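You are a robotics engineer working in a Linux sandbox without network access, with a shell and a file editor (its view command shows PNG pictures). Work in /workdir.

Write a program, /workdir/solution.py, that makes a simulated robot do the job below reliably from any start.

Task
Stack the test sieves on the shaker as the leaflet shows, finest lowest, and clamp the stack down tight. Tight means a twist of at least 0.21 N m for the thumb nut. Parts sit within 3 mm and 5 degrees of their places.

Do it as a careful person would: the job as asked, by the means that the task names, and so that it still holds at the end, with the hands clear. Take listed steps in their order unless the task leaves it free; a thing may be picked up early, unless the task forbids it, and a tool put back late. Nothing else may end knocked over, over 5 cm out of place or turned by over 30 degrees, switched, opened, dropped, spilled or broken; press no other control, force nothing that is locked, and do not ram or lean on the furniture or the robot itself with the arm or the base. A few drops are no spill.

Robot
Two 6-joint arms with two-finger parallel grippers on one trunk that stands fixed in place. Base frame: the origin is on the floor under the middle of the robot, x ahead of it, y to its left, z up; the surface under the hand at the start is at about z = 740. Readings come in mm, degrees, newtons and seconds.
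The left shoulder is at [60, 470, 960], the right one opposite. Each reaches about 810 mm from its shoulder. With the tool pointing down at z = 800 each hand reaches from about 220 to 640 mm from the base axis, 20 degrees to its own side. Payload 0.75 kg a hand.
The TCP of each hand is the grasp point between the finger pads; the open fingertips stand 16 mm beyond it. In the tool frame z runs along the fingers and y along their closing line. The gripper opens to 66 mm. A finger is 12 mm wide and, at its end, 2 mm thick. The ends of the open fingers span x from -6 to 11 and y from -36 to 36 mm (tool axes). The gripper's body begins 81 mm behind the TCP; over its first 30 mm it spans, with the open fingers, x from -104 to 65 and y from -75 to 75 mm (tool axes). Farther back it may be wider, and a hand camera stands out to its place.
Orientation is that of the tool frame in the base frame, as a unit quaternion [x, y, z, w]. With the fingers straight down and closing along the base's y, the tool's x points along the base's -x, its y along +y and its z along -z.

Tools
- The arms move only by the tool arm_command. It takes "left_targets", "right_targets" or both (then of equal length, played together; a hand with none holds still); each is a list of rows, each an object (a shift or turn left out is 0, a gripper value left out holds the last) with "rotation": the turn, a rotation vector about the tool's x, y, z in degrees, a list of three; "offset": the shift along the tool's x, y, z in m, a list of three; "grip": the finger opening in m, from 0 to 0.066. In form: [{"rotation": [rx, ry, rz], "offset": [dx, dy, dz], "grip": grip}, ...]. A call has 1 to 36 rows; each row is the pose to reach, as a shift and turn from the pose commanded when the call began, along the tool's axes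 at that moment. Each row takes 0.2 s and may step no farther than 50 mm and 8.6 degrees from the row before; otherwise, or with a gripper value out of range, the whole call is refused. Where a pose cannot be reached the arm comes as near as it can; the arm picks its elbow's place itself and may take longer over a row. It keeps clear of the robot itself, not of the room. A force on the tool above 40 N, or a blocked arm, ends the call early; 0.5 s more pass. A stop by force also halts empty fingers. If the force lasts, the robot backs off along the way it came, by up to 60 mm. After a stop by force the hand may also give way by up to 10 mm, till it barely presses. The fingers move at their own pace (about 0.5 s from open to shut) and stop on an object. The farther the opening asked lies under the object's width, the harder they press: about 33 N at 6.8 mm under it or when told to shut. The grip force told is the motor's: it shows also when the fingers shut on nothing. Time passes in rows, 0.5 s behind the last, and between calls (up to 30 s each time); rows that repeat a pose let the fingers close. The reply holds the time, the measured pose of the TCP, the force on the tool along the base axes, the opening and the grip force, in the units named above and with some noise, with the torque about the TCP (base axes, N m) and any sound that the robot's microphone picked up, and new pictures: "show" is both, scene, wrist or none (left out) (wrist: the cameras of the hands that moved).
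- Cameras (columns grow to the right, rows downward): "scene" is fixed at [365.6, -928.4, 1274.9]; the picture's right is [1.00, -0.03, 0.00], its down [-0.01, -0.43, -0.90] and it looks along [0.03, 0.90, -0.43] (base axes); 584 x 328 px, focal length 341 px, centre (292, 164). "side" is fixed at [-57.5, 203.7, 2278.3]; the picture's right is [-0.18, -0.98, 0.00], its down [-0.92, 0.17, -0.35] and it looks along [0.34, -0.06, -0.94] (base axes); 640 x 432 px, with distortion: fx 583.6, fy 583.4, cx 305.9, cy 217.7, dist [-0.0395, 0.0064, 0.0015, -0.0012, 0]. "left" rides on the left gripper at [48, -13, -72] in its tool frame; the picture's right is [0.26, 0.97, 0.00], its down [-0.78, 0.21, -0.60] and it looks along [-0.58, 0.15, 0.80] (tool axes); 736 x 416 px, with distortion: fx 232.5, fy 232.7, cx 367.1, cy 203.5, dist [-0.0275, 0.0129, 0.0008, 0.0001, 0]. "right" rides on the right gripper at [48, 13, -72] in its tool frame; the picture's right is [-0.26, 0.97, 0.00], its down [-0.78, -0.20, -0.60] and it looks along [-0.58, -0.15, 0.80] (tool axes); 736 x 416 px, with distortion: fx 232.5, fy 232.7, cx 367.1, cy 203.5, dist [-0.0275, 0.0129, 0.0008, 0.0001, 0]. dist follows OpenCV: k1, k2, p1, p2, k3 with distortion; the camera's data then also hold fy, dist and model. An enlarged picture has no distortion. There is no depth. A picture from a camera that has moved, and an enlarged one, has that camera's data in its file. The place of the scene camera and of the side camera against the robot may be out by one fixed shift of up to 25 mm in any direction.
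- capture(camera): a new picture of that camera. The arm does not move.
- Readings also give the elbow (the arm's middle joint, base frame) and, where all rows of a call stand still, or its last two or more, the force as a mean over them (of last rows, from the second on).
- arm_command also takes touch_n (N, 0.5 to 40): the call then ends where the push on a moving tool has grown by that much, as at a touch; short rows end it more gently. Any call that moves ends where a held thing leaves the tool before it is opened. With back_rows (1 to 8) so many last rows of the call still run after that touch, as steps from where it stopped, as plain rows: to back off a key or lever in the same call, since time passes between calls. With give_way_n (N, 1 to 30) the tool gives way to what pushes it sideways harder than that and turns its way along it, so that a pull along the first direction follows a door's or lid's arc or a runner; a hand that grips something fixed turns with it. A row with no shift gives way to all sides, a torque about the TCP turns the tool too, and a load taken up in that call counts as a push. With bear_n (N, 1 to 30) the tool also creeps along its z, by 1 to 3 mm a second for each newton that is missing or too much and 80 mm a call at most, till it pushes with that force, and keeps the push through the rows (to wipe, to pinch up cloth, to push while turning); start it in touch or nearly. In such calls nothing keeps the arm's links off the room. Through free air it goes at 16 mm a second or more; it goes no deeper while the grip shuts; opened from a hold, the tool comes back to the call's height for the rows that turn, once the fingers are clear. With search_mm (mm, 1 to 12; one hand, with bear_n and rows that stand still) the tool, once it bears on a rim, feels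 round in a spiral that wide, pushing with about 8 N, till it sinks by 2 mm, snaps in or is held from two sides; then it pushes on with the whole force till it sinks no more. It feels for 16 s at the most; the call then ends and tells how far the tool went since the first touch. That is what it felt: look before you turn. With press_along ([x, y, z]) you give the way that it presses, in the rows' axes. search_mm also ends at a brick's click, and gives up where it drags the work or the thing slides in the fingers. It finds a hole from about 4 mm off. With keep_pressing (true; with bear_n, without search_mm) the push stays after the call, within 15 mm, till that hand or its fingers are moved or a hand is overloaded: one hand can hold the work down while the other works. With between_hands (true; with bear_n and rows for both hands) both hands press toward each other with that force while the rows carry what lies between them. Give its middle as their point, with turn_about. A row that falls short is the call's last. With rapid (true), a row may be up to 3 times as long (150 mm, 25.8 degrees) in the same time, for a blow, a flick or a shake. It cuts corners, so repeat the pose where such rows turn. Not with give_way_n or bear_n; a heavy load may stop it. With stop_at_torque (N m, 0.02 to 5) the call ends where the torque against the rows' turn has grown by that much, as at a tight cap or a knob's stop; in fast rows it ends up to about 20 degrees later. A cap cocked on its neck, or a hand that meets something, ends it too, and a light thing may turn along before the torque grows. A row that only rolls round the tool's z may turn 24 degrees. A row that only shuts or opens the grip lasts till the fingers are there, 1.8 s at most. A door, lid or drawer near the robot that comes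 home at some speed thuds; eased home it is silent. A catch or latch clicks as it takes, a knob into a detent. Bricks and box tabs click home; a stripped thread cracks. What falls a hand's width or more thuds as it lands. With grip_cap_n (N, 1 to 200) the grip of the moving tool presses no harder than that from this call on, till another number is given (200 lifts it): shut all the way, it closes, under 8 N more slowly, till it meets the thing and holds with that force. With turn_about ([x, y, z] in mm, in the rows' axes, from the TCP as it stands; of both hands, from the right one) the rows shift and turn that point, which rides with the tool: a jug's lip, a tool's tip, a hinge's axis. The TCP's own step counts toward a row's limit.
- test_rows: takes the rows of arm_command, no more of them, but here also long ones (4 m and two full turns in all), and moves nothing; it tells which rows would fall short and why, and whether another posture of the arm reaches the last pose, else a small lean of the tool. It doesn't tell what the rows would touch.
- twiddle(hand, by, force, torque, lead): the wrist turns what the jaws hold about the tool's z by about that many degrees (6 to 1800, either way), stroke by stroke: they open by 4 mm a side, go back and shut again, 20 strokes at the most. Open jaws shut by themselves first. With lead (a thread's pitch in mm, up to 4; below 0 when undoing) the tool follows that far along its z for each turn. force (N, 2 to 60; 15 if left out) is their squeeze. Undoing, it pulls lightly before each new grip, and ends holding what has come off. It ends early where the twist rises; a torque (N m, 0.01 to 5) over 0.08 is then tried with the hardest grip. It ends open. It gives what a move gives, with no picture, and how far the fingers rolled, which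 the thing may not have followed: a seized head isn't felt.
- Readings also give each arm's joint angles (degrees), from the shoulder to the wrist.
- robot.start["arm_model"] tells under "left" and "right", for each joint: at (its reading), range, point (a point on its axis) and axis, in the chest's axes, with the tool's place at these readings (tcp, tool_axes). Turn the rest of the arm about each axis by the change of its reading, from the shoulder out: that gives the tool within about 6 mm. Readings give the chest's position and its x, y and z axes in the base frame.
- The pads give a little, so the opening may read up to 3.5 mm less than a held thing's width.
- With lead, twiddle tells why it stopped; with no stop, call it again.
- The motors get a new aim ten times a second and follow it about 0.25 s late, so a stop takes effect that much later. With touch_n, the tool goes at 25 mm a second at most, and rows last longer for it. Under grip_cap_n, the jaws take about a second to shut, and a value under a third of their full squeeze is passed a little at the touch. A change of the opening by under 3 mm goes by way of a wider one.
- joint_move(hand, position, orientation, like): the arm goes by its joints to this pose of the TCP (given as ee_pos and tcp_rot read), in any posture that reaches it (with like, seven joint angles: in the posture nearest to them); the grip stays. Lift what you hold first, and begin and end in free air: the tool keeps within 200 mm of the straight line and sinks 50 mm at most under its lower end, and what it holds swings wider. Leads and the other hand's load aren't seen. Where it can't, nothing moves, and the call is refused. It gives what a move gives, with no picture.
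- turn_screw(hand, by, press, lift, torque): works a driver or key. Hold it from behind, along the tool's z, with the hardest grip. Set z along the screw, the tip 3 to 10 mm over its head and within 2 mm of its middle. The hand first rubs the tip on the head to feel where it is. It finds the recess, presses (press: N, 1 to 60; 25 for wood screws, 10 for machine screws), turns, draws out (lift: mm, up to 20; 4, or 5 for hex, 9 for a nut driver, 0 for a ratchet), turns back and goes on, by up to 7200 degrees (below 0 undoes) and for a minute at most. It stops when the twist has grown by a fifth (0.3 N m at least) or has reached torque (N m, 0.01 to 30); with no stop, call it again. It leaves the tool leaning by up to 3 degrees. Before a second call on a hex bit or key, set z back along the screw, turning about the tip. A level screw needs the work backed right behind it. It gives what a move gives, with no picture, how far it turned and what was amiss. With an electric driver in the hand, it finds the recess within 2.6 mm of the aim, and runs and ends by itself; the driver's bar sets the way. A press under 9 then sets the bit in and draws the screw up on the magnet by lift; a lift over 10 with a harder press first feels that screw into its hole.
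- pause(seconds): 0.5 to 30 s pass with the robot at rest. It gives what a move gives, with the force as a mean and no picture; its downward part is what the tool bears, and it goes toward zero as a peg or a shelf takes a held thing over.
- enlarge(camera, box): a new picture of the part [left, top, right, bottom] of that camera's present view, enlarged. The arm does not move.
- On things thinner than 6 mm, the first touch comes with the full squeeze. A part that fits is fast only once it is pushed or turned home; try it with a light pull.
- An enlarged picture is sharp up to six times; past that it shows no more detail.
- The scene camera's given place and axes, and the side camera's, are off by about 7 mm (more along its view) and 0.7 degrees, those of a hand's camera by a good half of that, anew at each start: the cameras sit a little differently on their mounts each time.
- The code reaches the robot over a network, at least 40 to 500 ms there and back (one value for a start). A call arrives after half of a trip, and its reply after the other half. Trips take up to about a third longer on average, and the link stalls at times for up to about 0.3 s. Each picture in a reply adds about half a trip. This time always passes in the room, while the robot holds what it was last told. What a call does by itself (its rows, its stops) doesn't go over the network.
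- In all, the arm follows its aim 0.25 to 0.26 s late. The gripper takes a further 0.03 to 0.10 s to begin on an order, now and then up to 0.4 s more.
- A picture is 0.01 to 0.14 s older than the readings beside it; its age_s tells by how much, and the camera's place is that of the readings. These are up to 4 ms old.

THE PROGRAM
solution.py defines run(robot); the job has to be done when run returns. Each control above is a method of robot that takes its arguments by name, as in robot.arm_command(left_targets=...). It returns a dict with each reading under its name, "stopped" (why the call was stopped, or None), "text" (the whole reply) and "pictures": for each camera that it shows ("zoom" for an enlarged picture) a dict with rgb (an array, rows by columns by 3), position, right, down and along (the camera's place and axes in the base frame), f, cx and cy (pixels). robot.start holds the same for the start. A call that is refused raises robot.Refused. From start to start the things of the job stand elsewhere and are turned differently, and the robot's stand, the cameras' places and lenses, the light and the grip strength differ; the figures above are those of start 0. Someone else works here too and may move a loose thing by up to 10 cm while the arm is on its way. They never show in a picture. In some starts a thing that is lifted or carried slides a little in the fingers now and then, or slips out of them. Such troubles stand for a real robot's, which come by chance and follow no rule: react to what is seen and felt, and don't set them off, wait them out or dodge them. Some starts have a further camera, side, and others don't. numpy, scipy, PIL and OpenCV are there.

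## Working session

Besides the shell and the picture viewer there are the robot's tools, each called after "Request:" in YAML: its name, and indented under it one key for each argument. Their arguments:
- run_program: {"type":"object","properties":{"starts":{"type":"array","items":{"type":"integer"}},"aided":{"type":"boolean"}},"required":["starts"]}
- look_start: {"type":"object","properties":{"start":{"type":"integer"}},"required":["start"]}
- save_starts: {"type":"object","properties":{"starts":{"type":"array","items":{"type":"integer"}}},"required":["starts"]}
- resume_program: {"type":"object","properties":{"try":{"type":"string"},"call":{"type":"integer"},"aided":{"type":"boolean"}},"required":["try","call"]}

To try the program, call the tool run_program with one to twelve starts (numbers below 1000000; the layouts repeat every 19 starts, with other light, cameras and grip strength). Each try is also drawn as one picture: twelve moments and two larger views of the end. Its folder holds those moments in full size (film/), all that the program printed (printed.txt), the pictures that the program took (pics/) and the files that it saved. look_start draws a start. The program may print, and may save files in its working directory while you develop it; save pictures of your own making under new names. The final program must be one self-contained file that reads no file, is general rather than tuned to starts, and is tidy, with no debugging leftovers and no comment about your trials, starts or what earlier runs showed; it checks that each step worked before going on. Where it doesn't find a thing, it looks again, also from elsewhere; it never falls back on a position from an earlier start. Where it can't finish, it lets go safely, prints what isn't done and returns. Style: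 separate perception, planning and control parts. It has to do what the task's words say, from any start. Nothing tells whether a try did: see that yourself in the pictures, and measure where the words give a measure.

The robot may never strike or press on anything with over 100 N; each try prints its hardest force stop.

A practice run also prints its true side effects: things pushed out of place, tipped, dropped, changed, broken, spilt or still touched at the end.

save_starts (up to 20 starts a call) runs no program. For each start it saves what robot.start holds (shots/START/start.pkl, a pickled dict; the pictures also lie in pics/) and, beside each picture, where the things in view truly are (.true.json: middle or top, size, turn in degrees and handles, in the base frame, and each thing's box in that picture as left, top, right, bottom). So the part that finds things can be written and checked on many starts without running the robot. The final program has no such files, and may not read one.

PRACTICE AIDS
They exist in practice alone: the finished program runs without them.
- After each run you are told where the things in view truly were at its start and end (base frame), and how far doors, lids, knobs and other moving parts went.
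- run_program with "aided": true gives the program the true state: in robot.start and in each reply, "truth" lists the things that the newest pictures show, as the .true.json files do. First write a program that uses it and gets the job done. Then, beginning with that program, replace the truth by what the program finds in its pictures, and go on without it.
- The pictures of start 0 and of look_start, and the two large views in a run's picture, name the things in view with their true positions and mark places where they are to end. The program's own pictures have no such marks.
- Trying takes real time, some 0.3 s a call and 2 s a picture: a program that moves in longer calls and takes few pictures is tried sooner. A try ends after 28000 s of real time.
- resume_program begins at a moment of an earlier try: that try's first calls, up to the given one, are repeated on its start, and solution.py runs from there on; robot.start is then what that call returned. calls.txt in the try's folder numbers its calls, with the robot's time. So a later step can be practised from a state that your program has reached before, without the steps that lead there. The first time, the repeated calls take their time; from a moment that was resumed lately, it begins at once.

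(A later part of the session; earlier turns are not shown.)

```bash
cd /workdir; cat src/d_vision.py src/e_scene.py
```

```text
class View:
    """A picture from a hand's camera. Points are given in the camera's frame."""

    def __init__(self, hand, picture, opening):
        self.hand, self.rgb, self.opening = hand, np.asarray(picture["rgb"]), opening
        self.size = np.array(self.rgb.shape[1::-1])
        self.focal = np.array([picture["f"], picture.get("fy", picture["f"])])
        self.centre = np.array([picture["cx"], picture["cy"]]) - 0.5
        self.dist = picture.get("dist", np.zeros(5))
        self.tone = 16 * np.sqrt(self.rgb.astype(np.float32) + 8)
        self.fields = {}

    def project(self, points):
        flat = np.clip(points[..., :2] / np.maximum(points[..., 2:], 1e-3), -3, 3)
        x, y = flat[..., 0], flat[..., 1]
        k1, k2, p1, p2, k3 = self.dist
        r = x * x + y * y
        scale = 1 + r * (k1 + r * (k2 + r * k3))
        return self.centre + self.focal * np.stack([x * scale + 2 * p1 * x * y + p2 * (r + 2 * x * x),
                                                    y * scale + 2 * p2 * x * y + p1 * (r + 2 * y * y)], -1)

    def contains(self, points, border=4):
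        pixels = self.project(points)
        return ((pixels > border) & (pixels < self.size - 1 - border)).all(-1) & (points[..., 2] > 10)

    def field(self, blur):
        if blur not in self.fields:
            self.fields[blur] = cv2.GaussianBlur(edge_field(self.tone), (0, 0), blur)
        return self.fields[blur]

    def nearest_edges(self, pixels, normals, spread):
        """For each pixel, the offset along its normal to the likeliest edge, and that edge's weight."""
        width = int(2.5 * spread) + 1
        across = pixels[:, None] + np.arange(-width - 4, width + 5)[:, None] * normals[:, None]
        along = (normals[:, ::-1] * (1, -1))[:, None]
        profile = sum(sample(self.tone, across + k * along) for k in range(-2, 3)) / 5
        slope = norm(gaussian_filter1d(profile, 0.9, axis=1, order=1), axis=-1)[:, 3:-3]
        before, here, after = slope[:, :-2], slope[:, 1:-1], slope[:, 2:]
        peak = (here >= before) & (here > after) & (here > 1.2)
        offset = np.arange(-width, width + 1) + peak * (before - after) / (2 * np.minimum(before - 2 * here + after, -1e-6))
        weight = peak * here / (here + 4) * np.exp(-0.5 * (offset / spread) ** 2)
        best = np.arange(len(pixels)), weight.argmax(1)
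        return offset[best], weight[best]


def sample(image, pixels):
    return cv2.remap(image, pixels.astype(np.float32), None, cv2.INTER_LINEAR, borderMode=cv2.BORDER_REPLICATE)


def edge_field(tone):
    """Edge strength, from 0 to 1, as a vector at twice the angle of the edge's normal."""
    smooth = cv2.GaussianBlur(tone, (0, 0), 0.8)
    gx, gy = cv2.Sobel(smooth, -1, 1, 0) / 8, cv2.Sobel(smooth, -1, 0, 1) / 8
    field = np.dstack([(gx * gx - gy * gy).sum(2), (2 * gx * gy).sum(2)])
    slope = np.sqrt(norm(field, axis=2, keepdims=True))
    return field / (slope * (slope + 5) + 1e-6)


def doubled(normals):
    return np.c_[normals[:, 0] ** 2 - normals[:, 1] ** 2, 2 * normals[:, 0] * normals[:, 1]]


def extent(pixels):
    """The share of these pixels that lie apart. An outline seen edge-on shrinks to a line, which fits any edge."""
    return len(np.unique(np.rint(pixels / 3) @ (1, 1000))) / len(pixels)


class Match:
    """A shape laid over a picture, and moved until its edges lie on the picture's."""
    DRAWS = np.random.default_rng(0).standard_normal((4000, 6))

    def __init__(self, view, shape, expected, cov, screens):
        self.view, self.shape, self.screens = view, shape, screens
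        self.expected, self.cov = expected, cov + np.diag([1e-4] * 3 + [1e-8] * 3)
        self.pose, self.score, self.support, self.share = expected, -np.inf, 0.0, 0.0
        self.information, self.pull = np.zeros((6, 6)), np.zeros(6)
        edges = self._visible(expected)
        if len(edges) < 12:
            return
        self.extent = extent(view.project(carry(expected, edges[:, :3])))
        best = self._search(expected, edges, None)
        for _ in range(3):
            if best[2] > 0.97:
                break
            again = self._search(best[0], edges, 5.0)
            if again[1] < best[1] + 0.01:
                break
            best = again
        self.pose = best[0]
        edges = self._visible(self.pose)
        if len(edges) >= 12:
            self.middle = edges[:, :3].mean(0)
            self.pose, self.score, self.support, self.information, self.pull = self._refine(self.pose, edges, (1.5, 1.2, 1.2))

    def _visible(self, pose):
        edges = self.shape.edges(inv(pose)[:3, 3])
        points = carry(pose, edges[:, :3])
        shown = self.view.contains(points)
        shown[shown] = unscreened(points[shown], self.screens)
        self.share = shown.sum() / max(len(shown), 1)
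        return edges[shown]

    def _linearise(self, pose, edges):
        """Pixels, edge normals, and the pixels' motion with the pose."""
        points = carry(pose, edges[:, :3])
        pixels = self.view.project(points)
        by_shift = np.stack([self.view.project(points + 0.01 * axis) - pixels for axis in pose[:3, :3].T], -1) / 0.01
        motion = np.concatenate([by_shift, np.cross(edges[:, None, :3], by_shift)], -1)
        if not self.shape.period:
            motion[..., 5] = 0
        normals = (by_shift @ edges[:, 3:, None])[:, ::-1, 0] * (1, -1)
        return pixels, normals / (norm(normals, axis=1, keepdims=True) + 1e-9), motion

    def _search(self, pose, edges, within):
        """Draws poses round this one, at most some pixels away, and refines those that best fit the blurred edges."""
        pixels, normals, motion = self._linearise(pose, edges[::1 + len(edges) // 110])
        metric = np.einsum("nij,nik->jk", motion, motion) / len(pixels)
        cov = inv(inv(self.cov) + metric / within ** 2 * 2) if within else self.cov
        spread = math.sqrt(np.trace(metric @ cov) / 2)
        draws = self.DRAWS[:int(min(4000, 300 + 200 * spread))]
        steps = 1.2 * draws @ np.linalg.cholesky(cov).T
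        moves = np.einsum("nij,mj->mni", motion, steps)
        blur = float(np.clip(round(spread / 5), 1, 6))
        fits = (sample(self.view.field(blur), pixels + moves) * doubled(normals)).sum(2).mean(1)
        fits *= np.exp(-0.008 * (draws ** 2).sum(1))
        starts = [pose]
        for _ in range(int(min(6, 2 * spread))):
            best = fits.argmax()
            starts.append(pose @ to_pose(steps[best]))
            fits[norm(moves - moves[best], axis=2).mean(1) < 1.5 * blur] = -np.inf
        spreads = np.linspace(1 + 1.3 * blur, 1.2, 4)
        return max((self._refine(start, edges, spreads) for start in starts), key=lambda result: result[1])

    def _refine(self, pose, edges, spreads):
        prior = inv(self.cov)
        for spread in spreads:
            pixels, normals, motion = self._linearise(pose, edges)
            rows = np.einsum("ni,nij->nj", normals, motion)
            offsets, weights = self.view.nearest_edges(pixels, normals, spread)
            away, step = to_step(inv(self.expected) @ pose), np.zeros(6)
            for _ in range(3):
                trust = weights / (1 + ((offsets - rows @ step) / max(0.6, spread / 2.5)) ** 2)
                information, pull = rows.T @ (rows * trust[:, None]), rows.T @ (trust * offsets)
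                step = np.linalg.solve(information + prior, pull - prior @ away)
            pose = pose @ to_pose(step)
        score = weights.mean() * min(1, 1.3 * extent(pixels) / self.extent) - 0.002 * (away + step) @ prior @ (away + step)
        return pose, score, (weights > 0.2).mean(), information, pull - information @ step


def unscreened(points, screens):
    """Which points no screen hides. A screen: solids, their frame's view of the camera, and a margin."""
    free = np.ones(len(points), bool)
    for solids, camera, margin in screens:
        local = carry(camera, points)
        for solid in solids:
            free &= ~hidden_by(solid, local, camera[:3, 3], margin)
    return free


RINGS = ("pan", "purple", "blue", "green", "yellow", "orange", "red", "black")
HUES = {"purple": 268, "blue": 214, "green": 135, "yellow": 47, "orange": 24, "red": 2}
STACK = RINGS + ("cover",)
NUTS = ("first nut", "second nut")
SHAPES = {"shaker": Shaker(), "pan": Pan(), **{name: Sieve() for name in RINGS[1:]},
          "cover": Cover(), "yoke": Yoke(), **{name: Nut() for name in NUTS}}


class Scene:
    """Finds the things in pictures and keeps the belief about them up to date."""
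    CORNER, CELLS, CELL = np.array([200.0, -680.0]), (330, 760), 2.0
    ON_TABLE = (40, 40, 0.1, 0.1, 0.1, 4)
    STEADY, SLID = (0.5, 0.3, 0.5, 0.7, 1.2, 0.7), (3, 0.6, 3.5, 3, 12, 4)

    def __init__(self, belief):
        self.belief, self.bodies = belief, belief.bodies

    def screens(self, view, body=None):
        camera = self.belief.camera(view.hand)
        found = [(other.shape.solids, inv(self.belief.place(other)) @ camera, -1.0)
                 for other in self.belief.known() if other is not body]
        return found + [(Fingers(opening).solids, inv(self.belief.tool(hand)) @ camera, 1.0)
                        for hand, opening in self.belief.openings.items()]

    def match(self, view, body, within=None, detail=None):
        """Fits a body, or a detail of it, in a picture; within says how many mm off its line of sight it may lie."""
        pose, motion = self.belief.sight(view.hand, body)
        cov = motion @ self.belief.cov @ motion.T
        if within:
            ray = inv(pose)[:3, 3] / norm(pose[:3, 3])
            across = np.c_[np.eye(3) - np.outer(ray, ray), np.zeros((3, 3))]
            cov = cov - cov @ across.T @ np.linalg.solve(across @ cov @ across.T + within ** 2 * np.eye(3), across @ cov)
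        return Match(view, detail or body.shape, pose, cov, [] if body.slot is None else self.screens(view, body))

    def track(self, view, body, support=0.6, share=0.25, detail=None):
        match = self.match(view, body, detail=detail)
        found = match.support >= support and match.share >= share
        if found:
            self.belief.absorb(view.hand, body, match)
            body.quality = max(body.quality, match.score * match.share)
        return found

    def track_load(self, view, body):
        """Tracks a held part, which lies about as before or has slid in the fingers."""
        before, fits = self.belief.cov.copy(), []
        for spread, handicap in ((self.STEADY, 0), (self.SLID, 0.02)):
            self.belief.cov = before.copy()
            self.belief.loosen(body, spread, Fingers.pinch)
            match = self.match(view, body)
            fits.append((match.score - handicap, self.belief.cov))
        self.belief.cov = max(fits, key=lambda fit: fit[0])[1]
        return self.track(view, body, 0.65, 0.12)

    def track_fingers(self, view):
        fingers = Body("fingers", Fingers(view.opening), None)
        fingers.pose, fingers.holder = np.eye(4), view.hand
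        return self.track(view, fingers, 0.8)

    def shown(self, view, body):
        """The share of a body's outline that a picture should show."""
        points = carry(self.belief.sight(view.hand, body)[0], body.shape.stencil[::4, :3])
        return (view.contains(points) & unscreened(points, self.screens(view, body))).mean()

    def candidates(self, view, shape, count):
        """The places on the table where the shape's outline best fits the picture, as seen from above."""
        top = TABLE_Z + shape.height
        cells = np.stack(np.indices(self.CELLS), -1) * self.CELL + self.CORNER
        points = carry(inv(self.belief.camera(view.hand)),
                       np.dstack([cells, np.full(self.CELLS, top + shape.stencil[0, 2])]))
        valid = cv2.erode(view.contains(points).astype(np.uint8), np.ones((5, 5)))
        field = cv2.GaussianBlur(edge_field(sample(view.tone, view.project(points))) * valid[..., None], (0, 0), 1.0)
        half = int(shape.radius / self.CELL) + 2
        yaws = np.arange(0, shape.period, 4 * DEG) if shape.period else [0.0]
        best, best_yaw = np.zeros(self.CELLS), np.zeros(self.CELLS)
        for yaw in yaws:
            spots = np.rint(carry(turn_z(yaw), shape.stencil[:, :3])[:, :2] / self.CELL).astype(int) + half
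            along = carry(turn_z(yaw), shape.stencil[:, 3:])
            kernel = np.zeros((2 * half + 1, 2 * half + 1, 2), np.float32)
            np.add.at(kernel, tuple(spots.T), doubled(along[:, :2] * (1, -1)) / len(spots))
            fit = sum(cv2.filter2D(field[..., i], -1, kernel[..., i], borderType=cv2.BORDER_CONSTANT) for i in (0, 1))
            best_yaw[fit > best] = yaw
            best = np.maximum(best, fit)
        peaks = np.argwhere((best == maximum_filter(best, 15)) & (best > 0.3))
        peaks = sorted(map(tuple, peaks), key=lambda cell: -best[cell])
        poses = [upright(*cells[cell], top, best_yaw[cell]) for cell in peaks]
        return [pose for pose in poses if not self.taken(pose, shape)][:count]

    def taken(self, pose, shape):
        """Whether a known thing stands where this one would."""
        girth = shape.half_width if isinstance(shape, Yoke) else min(shape.radius, 60)
        points = pose[None, :3, 3] + np.array([[0, 0, 0], [0, 0, -8], [0, 0, -16]])
        return any(distance_to(solid, carry(inv(other.pose), points)).min() < 0.6 * girth
                   for other in self.belief.known() if other.holder is None for solid in other.shape.solids)

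    def colours(self, view, match, points):
        """The colours at these points of a matched body, over the colour of the table around it."""
        eye, shape = inv(match.pose)[:3, 3], match.shape
        around = np.vstack([circle(shape.radius + gap, -shape.height, 40) for gap in (14, 24)])[:, :3]
        around = around[~hidden_by(shape.solids[0], around, eye, 3)]
        found = []
        for group in (points, around):
            group = carry(match.pose, group)
            group = group[view.contains(group, 1) & unscreened(group, match.screens)]
            if not len(group):
                return np.zeros((1, 3))
            found.append(sample(view.rgb, view.project(group)[None])[0].astype(float))
        table = found[1][found[1].sum(1) >= np.median(found[1].sum(1))]
        return found[0] / np.maximum(np.median(table, 0), 1)

    def paint(self, view, match):
        """Hue, saturation and lightness of a matched body."""
        eye, shape = inv(match.pose)[:3, 3], match.shape
        if isinstance(shape, Sieve):
            spots = np.vstack([circle(37.25, 0, 40), facing(circle(shape.radius, -9, 60), eye),
                               seen_into(circle(shape.bore, -8, 60), eye, shape.bore - 0.5)])
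        elif isinstance(shape, Yoke):
            spots = outline(65, 6, 0, 5)
        else:
            spots = circle(0.7 * shape.radius, shape.stencil[0, 2], 40)
        colours = self.colours(view, match, spots[:, :3])
        chroma = np.ptp(colours, axis=1) / (colours.max(1) + 0.05)
        vivid = np.median(colours[chroma >= np.median(chroma)], 0)
        hue, saturation, _ = cv2.cvtColor(vivid.astype(np.float32)[None, None], cv2.COLOR_RGB2HSV)[0, 0]
        return hue, saturation, np.percentile(colours.mean(1), 30)

    def trial(self, view, name, pose):
        """Fits the named body at a candidate place, without changing the belief."""
        body = self.bodies[name]
        kept = body.pose, body.holder, self.belief.cov.copy()
        self.belief.assume(body, pose, self.ON_TABLE)
        match = self.match(view, body, 9 if isinstance(body.shape, (Sieve, Cover, Nut)) else 4)
        body.pose, body.holder, self.belief.cov = kept
        return match

    def adopt(self, view, name, pose, match):
        body = self.bodies[name]
        self.belief.assume(body, pose, self.ON_TABLE)
        self.belief.absorb(view.hand, body, match)
        body.label_known, body.quality = False, match.score * match.share

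    def find_shaker(self, view):
        for pose in self.candidates(view, SHAPES["shaker"], 3):
            pose = upright(*pose[:3, 3], wrap(heading(pose), math.pi))
            match = self.trial(view, "shaker", pose)
            if match.support > 0.8 and match.share > 0.3:
                self.adopt(view, "shaker", pose, match)
                return True
        return False

    def ring_name(self, view, match):
        hue, saturation, lightness = self.paint(view, match)
        if saturation > 0.28:
            return min(HUES, key=lambda name: abs(wrap(hue - HUES[name], 360)))
        return "black" if lightness < 0.29 else "pan"

    def clutter(self, view, match):
        """The share of a body's surroundings that is not plain table."""
        eye, shape = inv(match.pose)[:3, 3], match.shape
        around = np.vstack([circle(shape.radius + gap, -shape.height, 60) for gap in (14, 24)])[:, :3]
        points = carry(match.pose, around[~hidden_by(shape.solids[0], around, eye, 10)])
        points = points[view.contains(points) & unscreened(points, match.screens)]
        return (norm(sample(view.field(1.0), view.project(points)[None]), axis=2) > 0.45).mean() if len(points) else 1.0

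    def identify(self, view, kind, pose):
        """The name, pose and match of what lies at a candidate place, if it is one of the parts."""
        poses = {name: upright(*pose[:2, 3], TABLE_Z + SHAPES[name].height, heading(pose)) for name in SHAPES}
        match = self.trial(view, kind, poses[kind])
        if match.share < 0.6 or kind != "yoke" and self.clutter(view, match) > 0.3:
            return None
        if self.taken(self.belief.camera(view.hand) @ match.pose, match.shape):
            return None
        name = kind
        if kind == "black" and match.score > 0.3:
            name = self.ring_name(view, match)
            if name == "pan":
                rivals = {rival: self.trial(view, rival, poses[rival]) for rival in ("pan", "cover")}
                name = max(rivals, key=lambda rival: rivals[rival].score)
                match = rivals[name]
        elif kind in NUTS:
            hue, saturation, lightness = self.paint(view, match)
            if not (25 < hue < 70 and saturation > 0.15 or lightness > 1.1 and match.score > 0.7):
                return None
            name = next((nut for nut in NUTS if self.bodies[nut].pose is None), None)
        least = 0.48 if name in STACK else 0.6
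        return (name, poses[name], match) if name and match.score > least else None

    def sweep(self, view):
        """Checks the parts that a picture should show on the table, and looks in it for the missing ones."""
        shaker = self.bodies["shaker"]
        if shaker.pose is None:
            if not self.find_shaker(view):
                return
        elif self.shown(view, shaker) > 0.3:
            self.track(view, shaker, 0.8, 0.2)
        eye = self.belief.camera(view.hand)[:2, 3]
        for body in sorted(self.belief.known(), key=lambda body: norm(body.pose[:2, 3] - eye)):
            if body is not shaker and not body.placed and not body.holder and self.shown(view, body) > 0.8:
                if not self.track(view, body, 0.65):
                    body.pose = None
        for kind, names in (("black", STACK), (NUTS[0], NUTS), ("yoke", ("yoke",))):
            if any(self.bodies[name].pose is None or self.bodies[name].quality < 0.5 for name in names):
                for pose in self.candidates(view, SHAPES[kind], len(names) + 3):
                    found = not self.taken(pose, SHAPES[kind]) and self.identify(view, kind, pose)
                    if found and self.outdoes(self.bodies[found[0]], found[2]):
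                        self.adopt(view, *found)

    @staticmethod
    def outdoes(body, match):
        return body.pose is None or not body.placed and not body.holder and match.score * match.share > body.quality + 0.05

    def read_label(self, view, body):
        """Turns a sieve's frame so that its x runs through the two labels."""
        pose = self.belief.sight(view.hand, body)[0]
        wall = circle(body.shape.radius, -9, 360)
        sight = inv(pose)[:3, 3] - wall[:, :3]
        points = carry(pose, wall[:, :3])
        seen = (sight[:, :2] * wall[:, :2]).sum(1) > 0.12 * body.shape.radius * norm(sight, axis=1)
        seen &= view.contains(points) & unscreened(points, self.screens(view, body))
        if seen.sum() < 90:
            return
        rows = np.stack([carry(pose @ shift(z=z), wall[seen, :3]) for z in np.linspace(-3.5, 3.5, 8)])
        colours = np.log(sample(view.rgb, view.project(rows)) + 5.0)
        white = (colours.min(2) - (0.8 * colours.max(2) if body.name in HUES else 0)).max(0)
        angles, yaws = np.arctan2(wall[seen, 1], wall[seen, 0]), np.arange(180) * DEG
        masks = (abs(wrap(angles - yaws[:, None], math.pi)) < body.shape.label).astype(float)
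        masks -= masks.mean(1, keepdims=True)
        white -= white.mean()
        fits = masks @ white / (norm(masks, axis=1) * norm(white) + 1e-9)
        if fits.max() > 0.7 and white.std() > 0.1:
            self.belief.respin(body, yaws[fits.argmax()])
            body.label_known = True
```

```bash
cd /workdir; cat src/g_control.py
```

```text
# ----------------------------------------------------------------- control

def read_tool(reply, hand):
    pose = shift(*reply[hand + "_ee_pos"])
    pose[:3, :3] = Rotation.from_quat(reply[hand + "_tcp_rot"]).as_matrix()
    return pose


def read_camera(picture):
    pose = shift(*picture["position"])
    pose[:3, :3] = Rotation.from_matrix(np.c_[picture["right"], picture["down"], picture["along"]]).as_matrix()
    return pose


class Arm:
    """Drives one arm.

    plan is the posture it should be in, aim the one that the motors are told, q the one it is in. Each
    joint trails its aim by a sag under load and by its friction, on the side that it last turned to.
    """

    def __init__(self, robot, hand, belief):
        self.robot, self.hand, self.belief, self.chain = robot, hand, belief, belief.chains[hand]
        self.load, self.shut = None, False
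        self.read(robot.start)
        self.forget_aim()

    def read(self, reply):
        self.opening, self.angles = reply[self.hand + "_gripper_width"], list(reply[self.hand + "_joint angles"])
        self.belief.openings[self.hand] = self.opening
        self.wrench = np.r_[reply[self.hand + "_wrist_force"], reply[self.hand + "_ft_torque"]]
        self.stand_at(read_tool(reply, self.hand))

    def stand_at(self, pose):
        self.q = self.chain.joints(pose)
        self.belief.moved(self.hand, self.q)

    def tool(self):
        return self.belief.tool(self.hand)

    def lag(self, q):
        on_elbow = 0.49 * math.sin(q[1] + q[2]) + 0.08 * math.sin(q[1] + q[2] + q[4])
        on_shoulder = on_elbow + 0.73 * math.sin(q[1])
        sag = np.array([0, -1.28 * on_shoulder, -1.25 * on_elbow, 0, -0.07, 0])
        friction = np.array([0.25, 0.87 * max(on_shoulder, 0.3), 1.05 * on_elbow, 0.2, 0.15, 0.33])
        return (sag + self.sides * friction) * DEG

    def forget_aim(self):
        self.plan, self.aim, self.sides, self.aim_known = self.q, self.q, np.zeros(6), False

    def reset_aim(self):
        """Rows count from an aim that is not told; a move to an absolute pose makes it known."""
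        self.plan = self.q
        self.glide(self.q + self.lag(self.q))

    def glide(self, aim):
        """One short move by the joints, which ends more exactly than rows do."""
        pose = self.chain.tool(aim)
        try:
            reply = self.robot.joint_move(hand=self.hand, position=pose[:3, 3].tolist(),
                                          orientation=Rotation.from_matrix(pose[:3, :3]).as_quat().tolist(),
                                          like=self.angles)
        except self.robot.Refused:
            return self.play([aim])
        self.aim, self.aim_known = aim, True
        self.take(reply)

    def take(self, reply):
        self.read(reply)
        if reply["stopped"] or "out of reach" in reply["text"]:
            self.forget_aim()
            raise Stopped(f"the {self.hand} arm stopped: {reply['stopped'] or 'out of reach'}")

    def play(self, aims, grip=None, **options):
        """Takes the aim through these postures, a row each."""
        queue, rows = list(aims), []
        self.shut = self.shut if grip is None else grip == 0
        start = last = self.chain.tool(self.aim)
        previous = self.aim
        while queue:
            pose = self.chain.tool(queue[0])
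            step, total = to_step(inv(last) @ pose), to_step(inv(start) @ pose)
            if norm(step[:3]) > 48 or norm(step[3:]) > 8.3 * DEG:
                queue.insert(0, (previous + queue[0]) / 2)
                continue
            rows.append({"offset": (total[:3] / 1000).tolist(), "rotation": (total[3:] / DEG).tolist()})
            if grip is not None:
                rows[-1]["grip"] = grip / 1000
            previous, last = queue.pop(0), pose
            if not queue or len(rows) == 36 or norm(total[3:]) > 150 * DEG:
                reply = self.robot.arm_command(**{self.hand + "_targets": rows}, **options)
                self.aim, start, rows = previous, last, []
                self.take(reply)

    def grip(self, opening, **options):
        self.play([self.aim], opening, **options)

    def spaced(self, path, stride, swing):
        """Postures along a path from the planned one, one a row, eased in and out."""
        path = np.array([self.plan, *path])
        fine = np.vstack([path[:1]] + [np.linspace(a, b, 2 + int(abs(b - a).max() / (2 * DEG)))[1:]
                                       for a, b in zip(path, path[1:])])
        tools = [self.chain.tool(q) for q in fine]
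        steps = np.array([to_step(inv(a) @ b) for a, b in zip(tools, tools[1:])])
        time = np.r_[0, np.cumsum(np.maximum(norm(steps[:, :3], axis=1) / stride, norm(steps[:, 3:], axis=1) / swing) + 1e-9)]
        count = math.ceil(time[-1] + 1) if time[-1] > 0.5 else 1
        speed = np.minimum(1, np.minimum(np.arange(count) + 1, count - np.arange(count)) / 2)
        marks = np.cumsum(speed) / speed.sum() * time[-1]
        return np.array([np.interp(marks, time, column) for column in fine.T]).T

    def follow(self, path, stride=32.0, swing=7 * DEG, grip=None, **options):
        """Follows postures, leading each joint by its lag."""
        aims, turned = [], self.plan
        for self.plan in self.spaced(path, stride, swing):
            going = abs(self.plan - turned) > 0.06 * DEG
            self.sides = np.where(going, np.sign(self.plan - turned), self.sides)
            turned = np.where(going, self.plan, turned)
            aims.append(self.plan + self.lag(self.plan))
        self.play(aims, grip, **options)

    def lift(self, height):
        self.slide(np.array([0, 0, height]), 12.0)

    def sink(self, depth):
        """Goes straight down: the waist is given no lead, so that it stays put, and shoulder and elbow keep theirs."""
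        q = self.chain.joints(shift(z=-depth) @ self.chain.tool(self.plan))
        self.sides = np.r_[0, self.sides[1:3], self.sides_for(q)[3:]]
        self.plan = q
        self.glide(q + self.lag(q))

    def slide(self, way, stride):
        """Goes straight by this way from the planned pose."""
        pose = self.belief.tool(self.hand, self.plan)
        self.follow([self.belief.posture_for(self.hand, shift(*share * way) @ pose)
                     for share in np.linspace(0, 1, 2 + int(norm(way) / 6))[1:]], stride)

    def feel_down(self):
        """Feels round on what the load stands on until it sinks into its hole, if there is one near."""
        self.read(self.robot.arm_command(**{self.hand + "_targets": [{}] * 2}, bear_n=5, search_mm=2.5,
                                         press_along=(-self.tool()[2, :3]).tolist()))
        self.forget_aim()
        self.reset_aim()

    def sides_for(self, q):
        return np.where(abs(q - self.plan) > 0.06 * DEG, np.sign(q - self.plan), self.sides)

    def step_to(self, q):
        self.sides, self.plan = self.sides_for(q), q
        self.glide(q + self.lag(q))

    def miss(self, goal, spot):
        """The shift of a spot that rides with the tool, and the turn, that are left to the goal; base axes."""
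        tool = self.tool()
        return np.r_[carry(goal, spot) - carry(tool, spot), to_step(goal @ inv(tool))[3:]]

    def dock(self, goal, spot, angle):
        """Corrects what is left to the goal; turns smaller than angle are let be.

        The arm backs off and comes down again with every joint turning the same way each time, so
        that friction leaves the same lag each time.
        """
        miss, centre = self.miss(goal, spot), carry(self.tool(), spot)
        miss[3:] *= norm(miss[3:]) > angle
        miss[:3] *= 1 - 0.4 * np.exp(-(miss[:3] / 1.2) ** 2)
        true = shift(*centre) @ to_pose(miss) @ shift(*-centre) @ self.belief.tool(self.hand, self.plan)
        end = self.belief.posture_for(self.hand, true)
        pose = self.chain.tool(end)
        back = self.chain.joints(shift(z=8) @ pose)
        back[:3] = np.minimum(back, end - 0.5 * DEG)[:3]
        wrist = self.chain.frames(back)[3, :3, 3] - self.chain.frames(end)[3, :3, 3]
        self.step_to(self.chain.joints(shift(*wrist) @ pose))
        self.step_to(end)

    def near(self, goal, spot, across, height, angle):
        miss = self.miss(goal, spot)
        return norm(miss[:2]) < across and abs(miss[2]) < height and norm(miss[3:]) < angle

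    def settle(self, goal, spot, across, height, angle, tries=5):
        for _ in range(tries):
            if self.near(goal, spot, across, height, angle):
                return True
            self.dock(goal, spot, 0.85 * angle)
        return self.near(goal, spot, across, height, angle)


class Eyes:
    """Takes pictures with the hands' cameras."""
    AHEAD = (160, 0, 576, 235)

    def __init__(self, robot, arms):
        self.robot, self.arms = robot, arms
        self.lenses = {hand: View(hand, robot.start["pictures"][hand], arms[hand].opening) for hand in HANDS}

    def picture(self, hand, box=None):
        arm = self.arms[hand]
        if box is None:
            picture = self.robot.capture(camera=hand)["pictures"][hand]
        else:
            picture = self.robot.enlarge(camera=hand, box=[int(round(edge)) for edge in box])["pictures"]["zoom"]
        arm.stand_at(read_camera(picture) @ inv(arm.belief.mounts[hand]))
        return View(hand, picture, arm.opening)

    def on(self, hand, *bodies):
        """An enlarged picture that takes in these bodies."""
        lens, belief = self.lenses[hand], self.arms[hand].belief
        points = np.vstack([carry(belief.sight(hand, body)[0], body.shape.stencil[:, :3] - (0, 0, depth))
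                            for body in bodies for depth in (0, body.shape.height)])
        pixels = np.clip(lens.project(points), 0, lens.size)
        low, high = pixels.min(0) - 16, pixels.max(0) + 16
        least = points[:, 2].min() / lens.focal[0]
        size = lens.size * np.clip(((high - low) / lens.size).max(), min(0.25 / least, 0.6), 1)
        corner = np.clip((low + high - size) / 2, 0, lens.size - size)
        return self.picture(hand, [*corner, *(corner + size)] if size[0] < 0.9 * lens.size[0] else None)
```

```bash
cd /workdir; cat src/h_job.py
```

```text
# --------------------------------------------------------------------- job

class Job:
    STATIONS = [("left", 440, 110, 10), ("left", 335, 110, 0), ("left", 335, 480, 0), ("left", 440, 480, 10),
                ("right", 335, -290, 0), ("right", 440, -290, 10), ("right", 335, -110, 0), ("right", 410, -110, 10),
                ("left", 440, 300, 10), ("left", 335, 300, 0), ("right", 440, -470, 10), ("right", 335, -470, 0)]
    ROUNDS = [(-15, 0), (15, 16), (-40, 8)]
    SIDE = {"left": 1, "right": -1}
    ASIDE = [(0, 0), (0, 0), (0, 0), (-1, 0.6), (1, 0.6), (0, -1.2)]
    TIGHT = 0.21

    def __init__(self, robot):
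        start = robot.start
        self.robot = robot
        self.belief = Belief({hand: Chain(start["arm_model"][hand], start["chest position"]) for hand in HANDS},
                             {hand: inv(read_tool(start, hand)) @ read_camera(start["pictures"][hand]) for hand in HANDS}, SHAPES)
        self.bodies, self.scene, self.planner = self.belief.bodies, Scene(self.belief), Planner(self.belief)
        self.shaker = self.bodies["shaker"]
        self.arms = {hand: Arm(robot, hand, self.belief) for hand in HANDS}
        self.eyes = Eyes(robot, self.arms)
        self.parked, self.tight, self.studs, self.rake_rest = set(), set(), {}, None

    # Moving

    def go(self, hand, goal, opening=None):
        """Takes one hand to a pose by a free way, after getting the other out of the way."""
        for other in set(HANDS) - {hand} - self.parked:
            self.park(other)
        self.parked.discard(hand)
        self.travel(self.arms[hand], goal, opening)

    def travel(self, arm, goal, opening=None):
        if not arm.aim_known:
            arm.reset_aim()
        with self.planner.minding(OTHER[arm.hand]):
            path = self.planner.route(arm.hand, goal, max(opening or 0, arm.opening))
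        arm.follow(path, grip=opening)

    def park(self, hand):
        self.travel(self.arms[hand], shift(320, 430 * self.SIDE[hand], 1080) @ tool_down(0))
        self.parked.add(hand)

    # Looking

    def survey(self, wanted):
        """Looks over the table, from one station after another, until these things are found."""
        for (swing, farther), (hand, x, y, lean) in itertools.product(self.ROUNDS, self.STATIONS):
            if all(body.pose is not None for body in wanted):
                return
            pose = shift(x, y, 1060 - lean) @ tool_down(self.SIDE[hand] * swing * DEG, (lean + farther) * DEG)
            if self.planner.cost(hand, pose, 4, rises=(0,)) < math.inf:
                self.go(hand, pose, 4)
                view = self.eyes.picture(hand, Eyes.AHEAD)
                self.scene.sweep(view)
                self.read_labels(view)
                if self.shaker.pose is not None:
                    self.planner.fence()
        for body in wanted:
            if body.pose is None:
                raise Trouble(f"the {body.name} is not to be seen")

    def read_labels(self, view):
        for name in RINGS[1:]:
            body = self.bodies[name]
            if body.pose is not None and not (body.label_known or body.placed or body.holder) and self.scene.shown(view, body) > 0.8:
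                self.scene.read_label(view, body)

    def inspect(self, body, eyes=()):
        """Takes a close look at a part on the table, from elsewhere than these eyes; returns the picture."""
        options = {hand: self.planner.viewpoint(hand, body.pose[:3, 3], 4, 18 * DEG, (160, 220, 300),
                                                lambda eye: sum(9 for other in eyes if norm(eye - other) < 60))
                   for hand in HANDS}
        hand = min(HANDS, key=lambda hand: options[hand][0])
        if options[hand][1] is not None:
            self.go(hand, options[hand][1], 4)
            view = self.eyes.on(hand, body)
            self.find_again(view, body)
            return view

    def find_labels(self, body):
        """Looks at a sieve from one or two sides, to find its labels."""
        eyes = []
        while body.name in RINGS[1:] and not body.label_known and len(eyes) < 2:
            view = self.inspect(body, eyes)
            if view is None:
                return
            eyes.append(self.belief.camera(view.hand)[:3, 3])
            self.scene.read_label(view, body)

    def watcher(self, arm, angle):
        """Brings the other hand to where it sees this one's load from the side, and returns it.

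        It looks at about this angle to the holder's own view.
        """
        other, target = self.arms[OTHER[arm.hand]], self.belief.place(arm.load)[:3, 3]
        across = (turn_z(heading(arm.tool()) + angle))[:3, 1]
        with self.planner.minding(arm.hand):
            _, tool = self.planner.viewpoint(other.hand, target, 66, 55 * DEG, (260, 330, 400),
                                             lambda eye: 4 * abs((eye - target) @ across / norm(eye - target)))
        if tool is None:
            raise Trouble(f"no view of the {arm.load.name} from the side")
        self.parked.discard(other.hand)
        self.travel(other, tool, 66)
        return other

    def find_again(self, view, body):
        """Tracks a part that should stand on the table, or gives it up for lost."""
        if not self.scene.track(view, body, 0.65):
            body.pose = None
            self.scene.sweep(self.eyes.picture(view.hand))
            raise Trouble(f"the {body.name} is not where it was")

    def holds(self, arm, view):
        return arm.opening > arm.load.shape.width - 5 and self.scene.track_load(view, arm.load)

    def check_load(self, arm, view):
        if not self.holds(arm, view):
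            raise Trouble(f"the {arm.load.name} is not in the hand")

    def track_stack(self, view):
        placed = sorted((body for body in self.belief.known() if body.placed), key=lambda body: body.pose[2, 3])
        for body in [self.shaker] + placed[-3 if self.bodies["yoke"].placed else -2:]:
            self.scene.track(view, body, 0.7, 0.04 if body is self.shaker else 0.12)
        for y in (-Shaker.span, Shaker.span) if self.bodies["cover"].placed else ():
            self.scene.track(view, self.shaker, 0.7, 0.15, Stud(y))

    # Picking and placing

    def come_down(self, arm, goal, opening, look, spot=Fingers.pinch[:3, 3], heights=(45, 17)):
        """Brings the tool down to goal(), looking from two heights on the way; spot is the point that matters."""
        high, low = (shift(z=height) for height in heights)
        self.go(arm.hand, high @ goal(), opening)
        look()
        arm.dock(low @ goal(), spot, 0)
        look()
        arm.settle(low @ goal(), spot, 1.5, 3, 1.5 * DEG, 3)
        arm.sink(-arm.miss(goal(), spot)[2])

    def approach(self, body, grip, aside=np.zeros(3)):
        """Brings the open fingers round a part; a hook sets in aside from the part's middle."""
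        arm, spin = self.arms[grip.hand], grip.spin - heading(body.pose)
        self.come_down(arm, lambda: shift(*aside) @ grip.spun(heading(body.pose) + spin).tool(body.pose), grip.shape.opening,
                       lambda: self.find_again(self.eyes.on(arm.hand, body), body))

    def hold(self, arm, body, pose, doubt):
        """Notes that the fingers have closed on a part, which is now about at pose."""
        arm.load, body.placed = body, False
        self.belief.assume(body, inv(arm.tool()) @ pose, doubt * np.array((1.2, 1.2, 0.8, 1.5, 1.5, 0.7)), arm.hand)

    def pick(self, body, grip, aside=np.zeros(3)):
        arm = self.arms[grip.hand]
        self.approach(body, grip, aside)
        arm.grip(0)
        drawn = aside + (grip.shape.pinch[0] - body.shape.pinch[0]) * toward(grip.spin)
        self.hold(arm, body, shift(*drawn) @ body.pose, 1 + norm(drawn) / 15)
        arm.lift(22)
        self.check_load(arm, self.eyes.on(arm.hand, body))

    def release(self, arm, rest, spread):
        """Opens the fingers and lifts them off the part, which should stay at rest."""
        body = arm.load
        arm.grip(body.shape.opening)
        arm.load = None
        self.belief.assume(body, rest, spread)
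        arm.lift(30)
        return self.scene.track(self.eyes.on(arm.hand, body), body, 0.65)

    def leave(self, arm):
        """Lets go of a part that stands on the table."""
        body, now = arm.load, self.belief.place(arm.load)
        if not self.release(arm, upright(*now[:2, 3], TABLE_Z + body.shape.height, heading(now)), (2, 2, 0.1, 0.1, 0.1, 1)):
            body.pose = None

    def set_down(self, arm, spot):
        body = arm.load
        self.go(arm.hand, shift(z=25) @ spot @ inv(body.pose))
        self.check_load(arm, self.eyes.on(arm.hand, body))
        arm.dock(shift(z=8) @ spot @ inv(body.pose), body.pose[:3, 3], 0)
        arm.sink(self.belief.place(body)[2, 3] - spot[2, 3] + 2.5)
        self.leave(arm)

    def recover(self):
        """Gets both hands empty."""
        for arm in self.arms.values():
            body = arm.load
            if not arm.aim_known and arm.shut:
                arm.reset_aim()
            if body and not self.holds(arm, self.eyes.on(arm.hand, body)):
                arm.load = body.pose = body.holder = None
            if arm.load and self.rake_rest:
                self.lay_rake_down(arm)
            elif arm.load:
                arm.lift(body.shape.entry + 10)
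                self.set_down(arm, self.planner.resting_place(arm.hand, body))
            elif arm.shut:
                arm.grip(min(arm.opening + 18, 66))
                arm.lift(30)
        self.rake_rest = None

    def seat(self, body, yaw=0.0):
        """Where a part belongs, a nut before it is turned down; yaw counts from the shaker's x."""
        if body.name in NUTS:
            return self.shaker.pose @ upright(0, self.studs[body.name], Shaker.tip + Nut.height - Nut.entry, yaw)
        order = STACK + ("yoke",)
        below = [self.bodies[name] for name in order[:order.index(body.name)]]
        height = Shaker.ring + sum(part.shape.pitch for part in below + [body])
        off = np.zeros(2)
        if below and body.name in STACK:
            off = (inv(self.shaker.pose) @ below[-1].pose)[:2, 3]
            off *= max(0, 1 - 0.4 / (norm(off) + 1e-9))
        return self.shaker.pose @ upright(*off, height, yaw)

    def look_at_load(self, arm, watcher):
        view = self.eyes.on(arm.hand, arm.load)
        self.check_load(arm, view)
        self.track_stack(view)
        if watcher:
            view = self.eyes.on(watcher.hand, arm.load)
            self.track_stack(view)
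            self.scene.track(view, arm.load, 0.7)

    def line_up(self, arm, watcher, goal):
        """Brings the held part to goal(), looking and correcting, and tells whether it got there."""
        body = arm.load
        for _ in range(5):
            self.look_at_load(arm, watcher)
            tool, spot = goal() @ inv(body.pose), carry(body.pose, np.array([0, 0, -body.shape.height]))
            if arm.chain.room(self.belief.posture_for(arm.hand, tool)) < 0:
                raise Trouble(f"the {body.name} does not reach its place as it lies in the fingers")
            close = arm.near(tool, spot, 2.5, 4, 2 * DEG)
            if not arm.near(tool, spot, 5, 8, 4 * DEG):
                arm.dock(shift(z=2) @ tool, spot, 0)
            elif arm.settle(tool, spot, 0.65, 1.8, 1.0 * DEG) and close:
                break
        return arm.near(tool, spot, 2.5, 4, 2 * DEG)

    def lower(self, arm, goal):
        """Lowers the held part, first only a little way in, and tells whether it got down into its seat."""
        body = arm.load

        def height():
            return self.belief.place(body)[2, 3] - goal[2, 3]

        arm.sink(height() - body.shape.entry + 3.5)
        if height() > body.shape.entry - 1.7 and body.name not in STACK:
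            arm.feel_down()
        for push, enough in ((1, 1.6), (1.5, 2.6)):
            if height() > body.shape.entry - 1.2:
                break
            arm.sink(height() + push)
            if height() < enough:
                return True
        arm.lift(goal[2, 3] + body.shape.entry + 9 - (self.belief.tool(arm.hand, arm.plan) @ body.pose)[2, 3])
        return False

    def centre(self, arm):
        """Each ring has some play in the one below: draws the held one to the shaker's axis."""
        for _ in range(3):
            off = (inv(self.shaker.pose) @ self.belief.place(arm.load))[:2, 3]
            if norm(off) < 1.0:
                break
            way = -self.shaker.pose[:3, :2] @ off * min(1, 1.5 / norm(off))
            arm.step_to(self.belief.posture_for(arm.hand, shift(*way) @ self.belief.tool(arm.hand, arm.plan)))

    def insert(self, arm, yaw):
        """Brings the held part into its seat, and sees that it stays there."""
        body, watcher = arm.load, None
        entry = body.shape.entry

        def goal(rise):
            return shift(z=rise) @ self.seat(body, yaw)

        self.go(arm.hand, goal(entry + 20) @ inv(body.pose))
        if body.name not in STACK:
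            self.look_at_load(arm, self.watcher(arm, 0))
        for attempt, aside in enumerate(self.ASIDE):
            if body.name not in STACK or attempt > 1:
                watcher = self.watcher(arm, (attempt + 1) * 90 * DEG)
            if self.line_up(arm, watcher, lambda: shift(*aside) @ goal(entry + 2.5)) and self.lower(arm, goal(0)):
                break
        else:
            self.planner.shun(arm.hand, arm.tool())
            raise Trouble(f"the {body.name} does not go in")
        if body.name in STACK[1:]:
            self.centre(arm)
        seen = self.release(arm, goal(0), body.shape.settling)
        off = inv(goal(0)) @ body.pose
        if not seen or abs(off[2, 3]) > 1.8 or off[2, 3] + body.shape.radius * math.sin(tilt(off)) > 3.4:
            self.planner.shun(arm.hand, arm.tool())
            raise Trouble(f"the {body.name} does not sit in its place")
        self.belief.assume(body, goal(0) @ upright(*off[:2, 3], 0, heading(off)), (0.25, 0.25, 0.1, 0.1, 0.1, 0.3))
        body.placed = True

    def take(self, body, end, endings):
        """Gets a part into a hand with one of the grips that work at the pose end, by way of stopovers if need be.

        Returns the arm, and the part's heading when it is there.
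        """
        for _ in range(4):
            self.survey([body])
            self.find_labels(body)
            move = self.planner.move(body, end, endings)
            if not move:
                self.fetch(body)
                continue
            arm, yaw = self.arms[move.grip.hand], heading(body.pose) + move.turn
            self.pick(body, move.grip)
            if move.spot is None:
                return arm, yaw
            self.set_down(arm, move.spot @ turn_z(yaw))
        raise Trouble(f"the {body.name} does not get to its place")

    def stack(self, body):
        seat = self.seat(body, 90 * DEG if body.name == "yoke" else 0)
        grips = self.planner.grips(body.shape, self.planner.spins_on(body, seat))
        arm, yaw = self.take(body, seat, self.planner.ranked(body, grips, seat, (0, body.shape.entry + 16)))
        self.insert(arm, yaw - heading(self.shaker.pose))

    # Fetching from behind the shaker

    def move_away(self, body):
        """Takes a part to a free place at the front, and tells whether an ordinary grip could."""
        move = self.planner.removal(body)
        if move:
            yaw = heading(body.pose) + move.turn
            self.pick(body, move.grip)
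            self.set_down(self.arms[move.grip.hand], move.spot @ turn_z(yaw))
        return bool(move)

    def hook_out(self, body):
        """Takes a far ring to a free place near by, and tells whether a finger could hook it."""
        grip, aside = self.planner.hooking(body) if body.name in RINGS else (None, None)
        if grip:
            self.pick(body, grip, aside)
            self.set_down(self.arms[grip.hand], self.planner.resting_place(grip.hand, body))
        return bool(grip)

    def pivot(self, arm, angle, lean):
        """Swings the held yoke between the fingers, about its tip, which rests on the table."""
        yoke, tool = arm.load, self.belief.tool(arm.hand, arm.plan)
        arc = Rake.arc(tool, tool @ yoke.pose, angle, lean)
        arm.follow([self.belief.posture_for(arm.hand, pose) for pose in arc[1:]], 12.0)
        yoke.pose = inv(arc[-1]) @ Rake.stood(tool @ yoke.pose, angle)
        self.belief.loosen(yoke, (2, 0.5, 2, 1.5, 3, 1), Fingers.pinch)

    def take_rake(self, yoke):
        """Takes the yoke by one end with a light grip, stands it up and then holds it fast."""
        grip = self.planner.rake_grip(yoke)
        arm, lean = self.arms[grip.hand], Rake.raised_lean - grip.lean
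        self.belief.respin(yoke, grip.spin - heading(yoke.pose))
        self.approach(yoke, grip)
        self.rake_rest = yoke.pose, lean
        try:
            arm.grip(0, grip_cap_n=Rake.light_grip)
            self.hold(arm, yoke, yoke.pose, 1)
            self.pivot(arm, Rake.raised, lean)
        finally:
            arm.grip(0, grip_cap_n=200)
        arm.lift(22)
        self.check_load(arm, self.eyes.on(arm.hand, yoke))
        return arm

    def lay_rake_down(self, arm):
        yoke, (rest, lean) = arm.load, self.rake_rest
        self.go(arm.hand, shift(z=25) @ Rake.stood(rest, Rake.raised) @ inv(yoke.pose))
        arm.lift(-25)
        self.pivot(arm, -Rake.raised, -lean)
        self.rake_rest = None
        self.leave(arm)

    def rake_out(self, body):
        """Draws a part out from behind the shaker with the yoke, pull by pull."""
        yoke = self.bodies["yoke"]
        self.survey([yoke, body])
        arm = self.take_rake(yoke)

        def look():
            view = self.eyes.on(arm.hand, yoke, body)
            self.check_load(arm, view)
            if self.scene.shown(view, body) > 0.6:
                self.find_again(view, body)

        for _ in range(8):
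            angles, way = self.planner.raking(yoke, body)
            self.come_down(arm, lambda: Rake.behind(body, *angles) @ inv(yoke.pose), None, look,
                           carry(yoke.pose, Rake.tip), (36, 22))
            arm.slide(way * (1 + Rake.slack / norm(way)), 8.0)
            arm.slide(-way * Rake.slack / norm(way) + (0, 0, 24), 12.0)
            self.belief.assume(body, shift(*way) @ body.pose, (18, 18, 0.1, 0.1, 0.1, 1))
            body.label_known = False
            look()
            if self.planner.handy(body, 1.5 * Planner.ROOMY):
                break
        self.lay_rake_down(arm)
        self.inspect(body)

    def fetch(self, body):
        """Brings a part that is hard to reach nearer, in the plainest way that will do."""
        for _ in range(3):
            self.survey([body])
            if self.move_away(body) or self.hook_out(body):
                return
            if body.name == "yoke" or self.bodies["yoke"].placed:
                break
            self.rake_out(body)
        raise Trouble(f"the {body.name} does not come within reach")

    def prepare(self, body, *means):
        """Uses the first of these means that works on a part that the stack, or the yoke on it, would cut off."""
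        def step():
            self.survey([body])
            return self.planner.handy(body) or any(way(body) for way in means)

        with suppress(Trouble):
            self.persist(step, tries=4)

    # Screwing

    def gap_under(self, arm, nut):
        """Looks how far a nut on its stud still is above the yoke."""
        self.belief.loosen(nut, (0, 0, 1.2, 0, 0, 0))
        view = self.eyes.on(arm.hand, nut)
        self.track_stack(view)
        return (inv(self.shaker.pose) @ nut.pose)[2, 3] - Nut.height - Shaker.shoulder - Yoke.height

    def swing(self, arm, nut, grips, press=0.0, **options):
        """Takes the hand round a nut's axis through these grips."""
        arm.follow([self.belief.posture_for(arm.hand, shift(z=-press) @ grip.tool(nut.pose)) for grip in grips],
                   swing=8 * DEG, **options)

    def stroke(self, arm, nut, sweep, press):
        """Grips the nut, turns it on and goes back; tells whether it turned freely all the way."""
        arm.settle(sweep[0].tool(nut.pose), Fingers.pinch[:3, 3], 2.5, 2.5, 2 * DEG, 2)
        arm.grip(0)
        try:
            self.swing(arm, nut, sweep[1:], press, stop_at_torque=0.3)
        except Stopped:
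            arm.grip(Nut.opening)
            arm.reset_aim()
            spin = heading(arm.tool() @ turn_y(math.pi))
            self.swing(arm, nut, [grip for grip in sweep[::-1] if grip.spin > spin] or sweep[:1])
            return False
        arm.grip(Nut.opening)
        nut.pose = shift(z=-Nut.lead * (sweep[0].spin - sweep[-1].spin) / (2 * math.pi)) @ nut.pose
        self.swing(arm, nut, sweep[-2::-1])
        return True

    def tighten(self, arm, nut, sweep):
        """Turns the nut on in small steps, and tells what twist it bore beyond the joints' friction."""
        start = max(1, len(sweep) // 2 - 3)
        self.swing(arm, nut, sweep[1:start + 1])
        friction, twists = arm.wrench[5], [0.0]
        arm.grip(0)
        for spin in np.arange(sweep[start].spin, max(sweep[-1].spin, sweep[start].spin - 55 * DEG), -3 * DEG)[1:]:
            self.swing(arm, nut, [sweep[0].spun(spin)])
            twists.append(arm.wrench[5] - friction)
            if min(twists[-2:]) > 2 * self.TIGHT:
                break
        arm.grip(Nut.opening)
        self.swing(arm, nut, [grip for grip in sweep[::-1] if grip.spin > spin])
        return sorted(twists)[-2]

    def screw(self, nut):
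        """Runs a nut down its stud, stroke by stroke, and tightens it.

        A twist that is only a little over the one asked for has to be felt twice.
        """
        sweep = self.planner.sweep(nut)
        arm, twists = self.arms[sweep[0].hand], [0.0]
        self.go(arm.hand, shift(z=25) @ sweep[0].tool(nut.pose), Nut.opening)
        gap = self.gap_under(arm, nut)
        arm.dock(sweep[0].tool(nut.pose), Fingers.pinch[:3, 3], 0)
        for _ in range(24):
            strokes = math.ceil(min(1.2, max(gap, 0.1) / Nut.lead) * 2 * math.pi / (sweep[0].spin - sweep[-1].spin))
            free = all(self.stroke(arm, nut, sweep, 2.0 if gap > 5 else 0.0) for _ in range(strokes))
            before, gap = gap, self.gap_under(arm, nut)
            if gap < 1.5 and (not free or gap > before - 0.15):
                twists.append(self.tighten(arm, nut, sweep))
                if twists[-1] > 1.45 * self.TIGHT or min(twists[-2:]) > 1.15 * self.TIGHT:
                    return arm.lift(35)
        raise Trouble(f"the {nut.name} does not get tight")

    # The whole job

    def persist(self, step, *arguments, tries=8):
        """Does a step, and after trouble clears up and does it again."""
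        for tries_left in reversed(range(tries)):
            try:
                self.recover()
                return step(*arguments)
            except (Trouble, self.robot.Refused, np.linalg.LinAlgError) as trouble:
                if not tries_left:
                    raise Trouble(str(trouble)) from trouble

    def begin(self):
        for hand in HANDS:
            self.scene.track_fingers(self.eyes.lenses[hand])
        self.persist(self.survey, self.bodies.values(), tries=2)
        for name in STACK + NUTS:
            self.prepare(self.bodies[name], self.move_away, self.hook_out)

    def build(self):
        for name in STACK:
            self.persist(self.stack, self.bodies[name])

    def clamp(self):
        for name in NUTS:
            self.prepare(self.bodies[name], self.fetch)
        self.persist(self.stack, self.bodies["yoke"])
        nuts = sorted((self.bodies[name] for name in NUTS), key=lambda nut: 0 if nut.pose is None else nut.pose[1, 3])
        self.studs = {nuts[0].name: -Shaker.span, nuts[1].name: Shaker.span}
        for nut in nuts:
            self.persist(self.stack, nut)
            self.persist(self.screw, nut)
            self.tight.add(nut.name)

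    def undone(self):
        return ([f"{name} not in place" for name in STACK + ("yoke",) + NUTS if not self.bodies[name].placed]
                + [f"{name} not tight" for name in NUTS if name not in self.tight])

    def run(self):
        try:
            self.begin()
            self.build()
            self.clamp()
            print("The sieves are stacked and clamped.")
        except Trouble as trouble:
            print(f"Not finished: {trouble}. Left: {', '.join(self.undone())}.")
        for hand in HANDS:
            try:
                self.persist(self.park, hand, tries=3)
            except Trouble as trouble:
                print(f"The {hand} hand is not clear: {trouble}.")


def run(robot):
    Job(robot).run()
```

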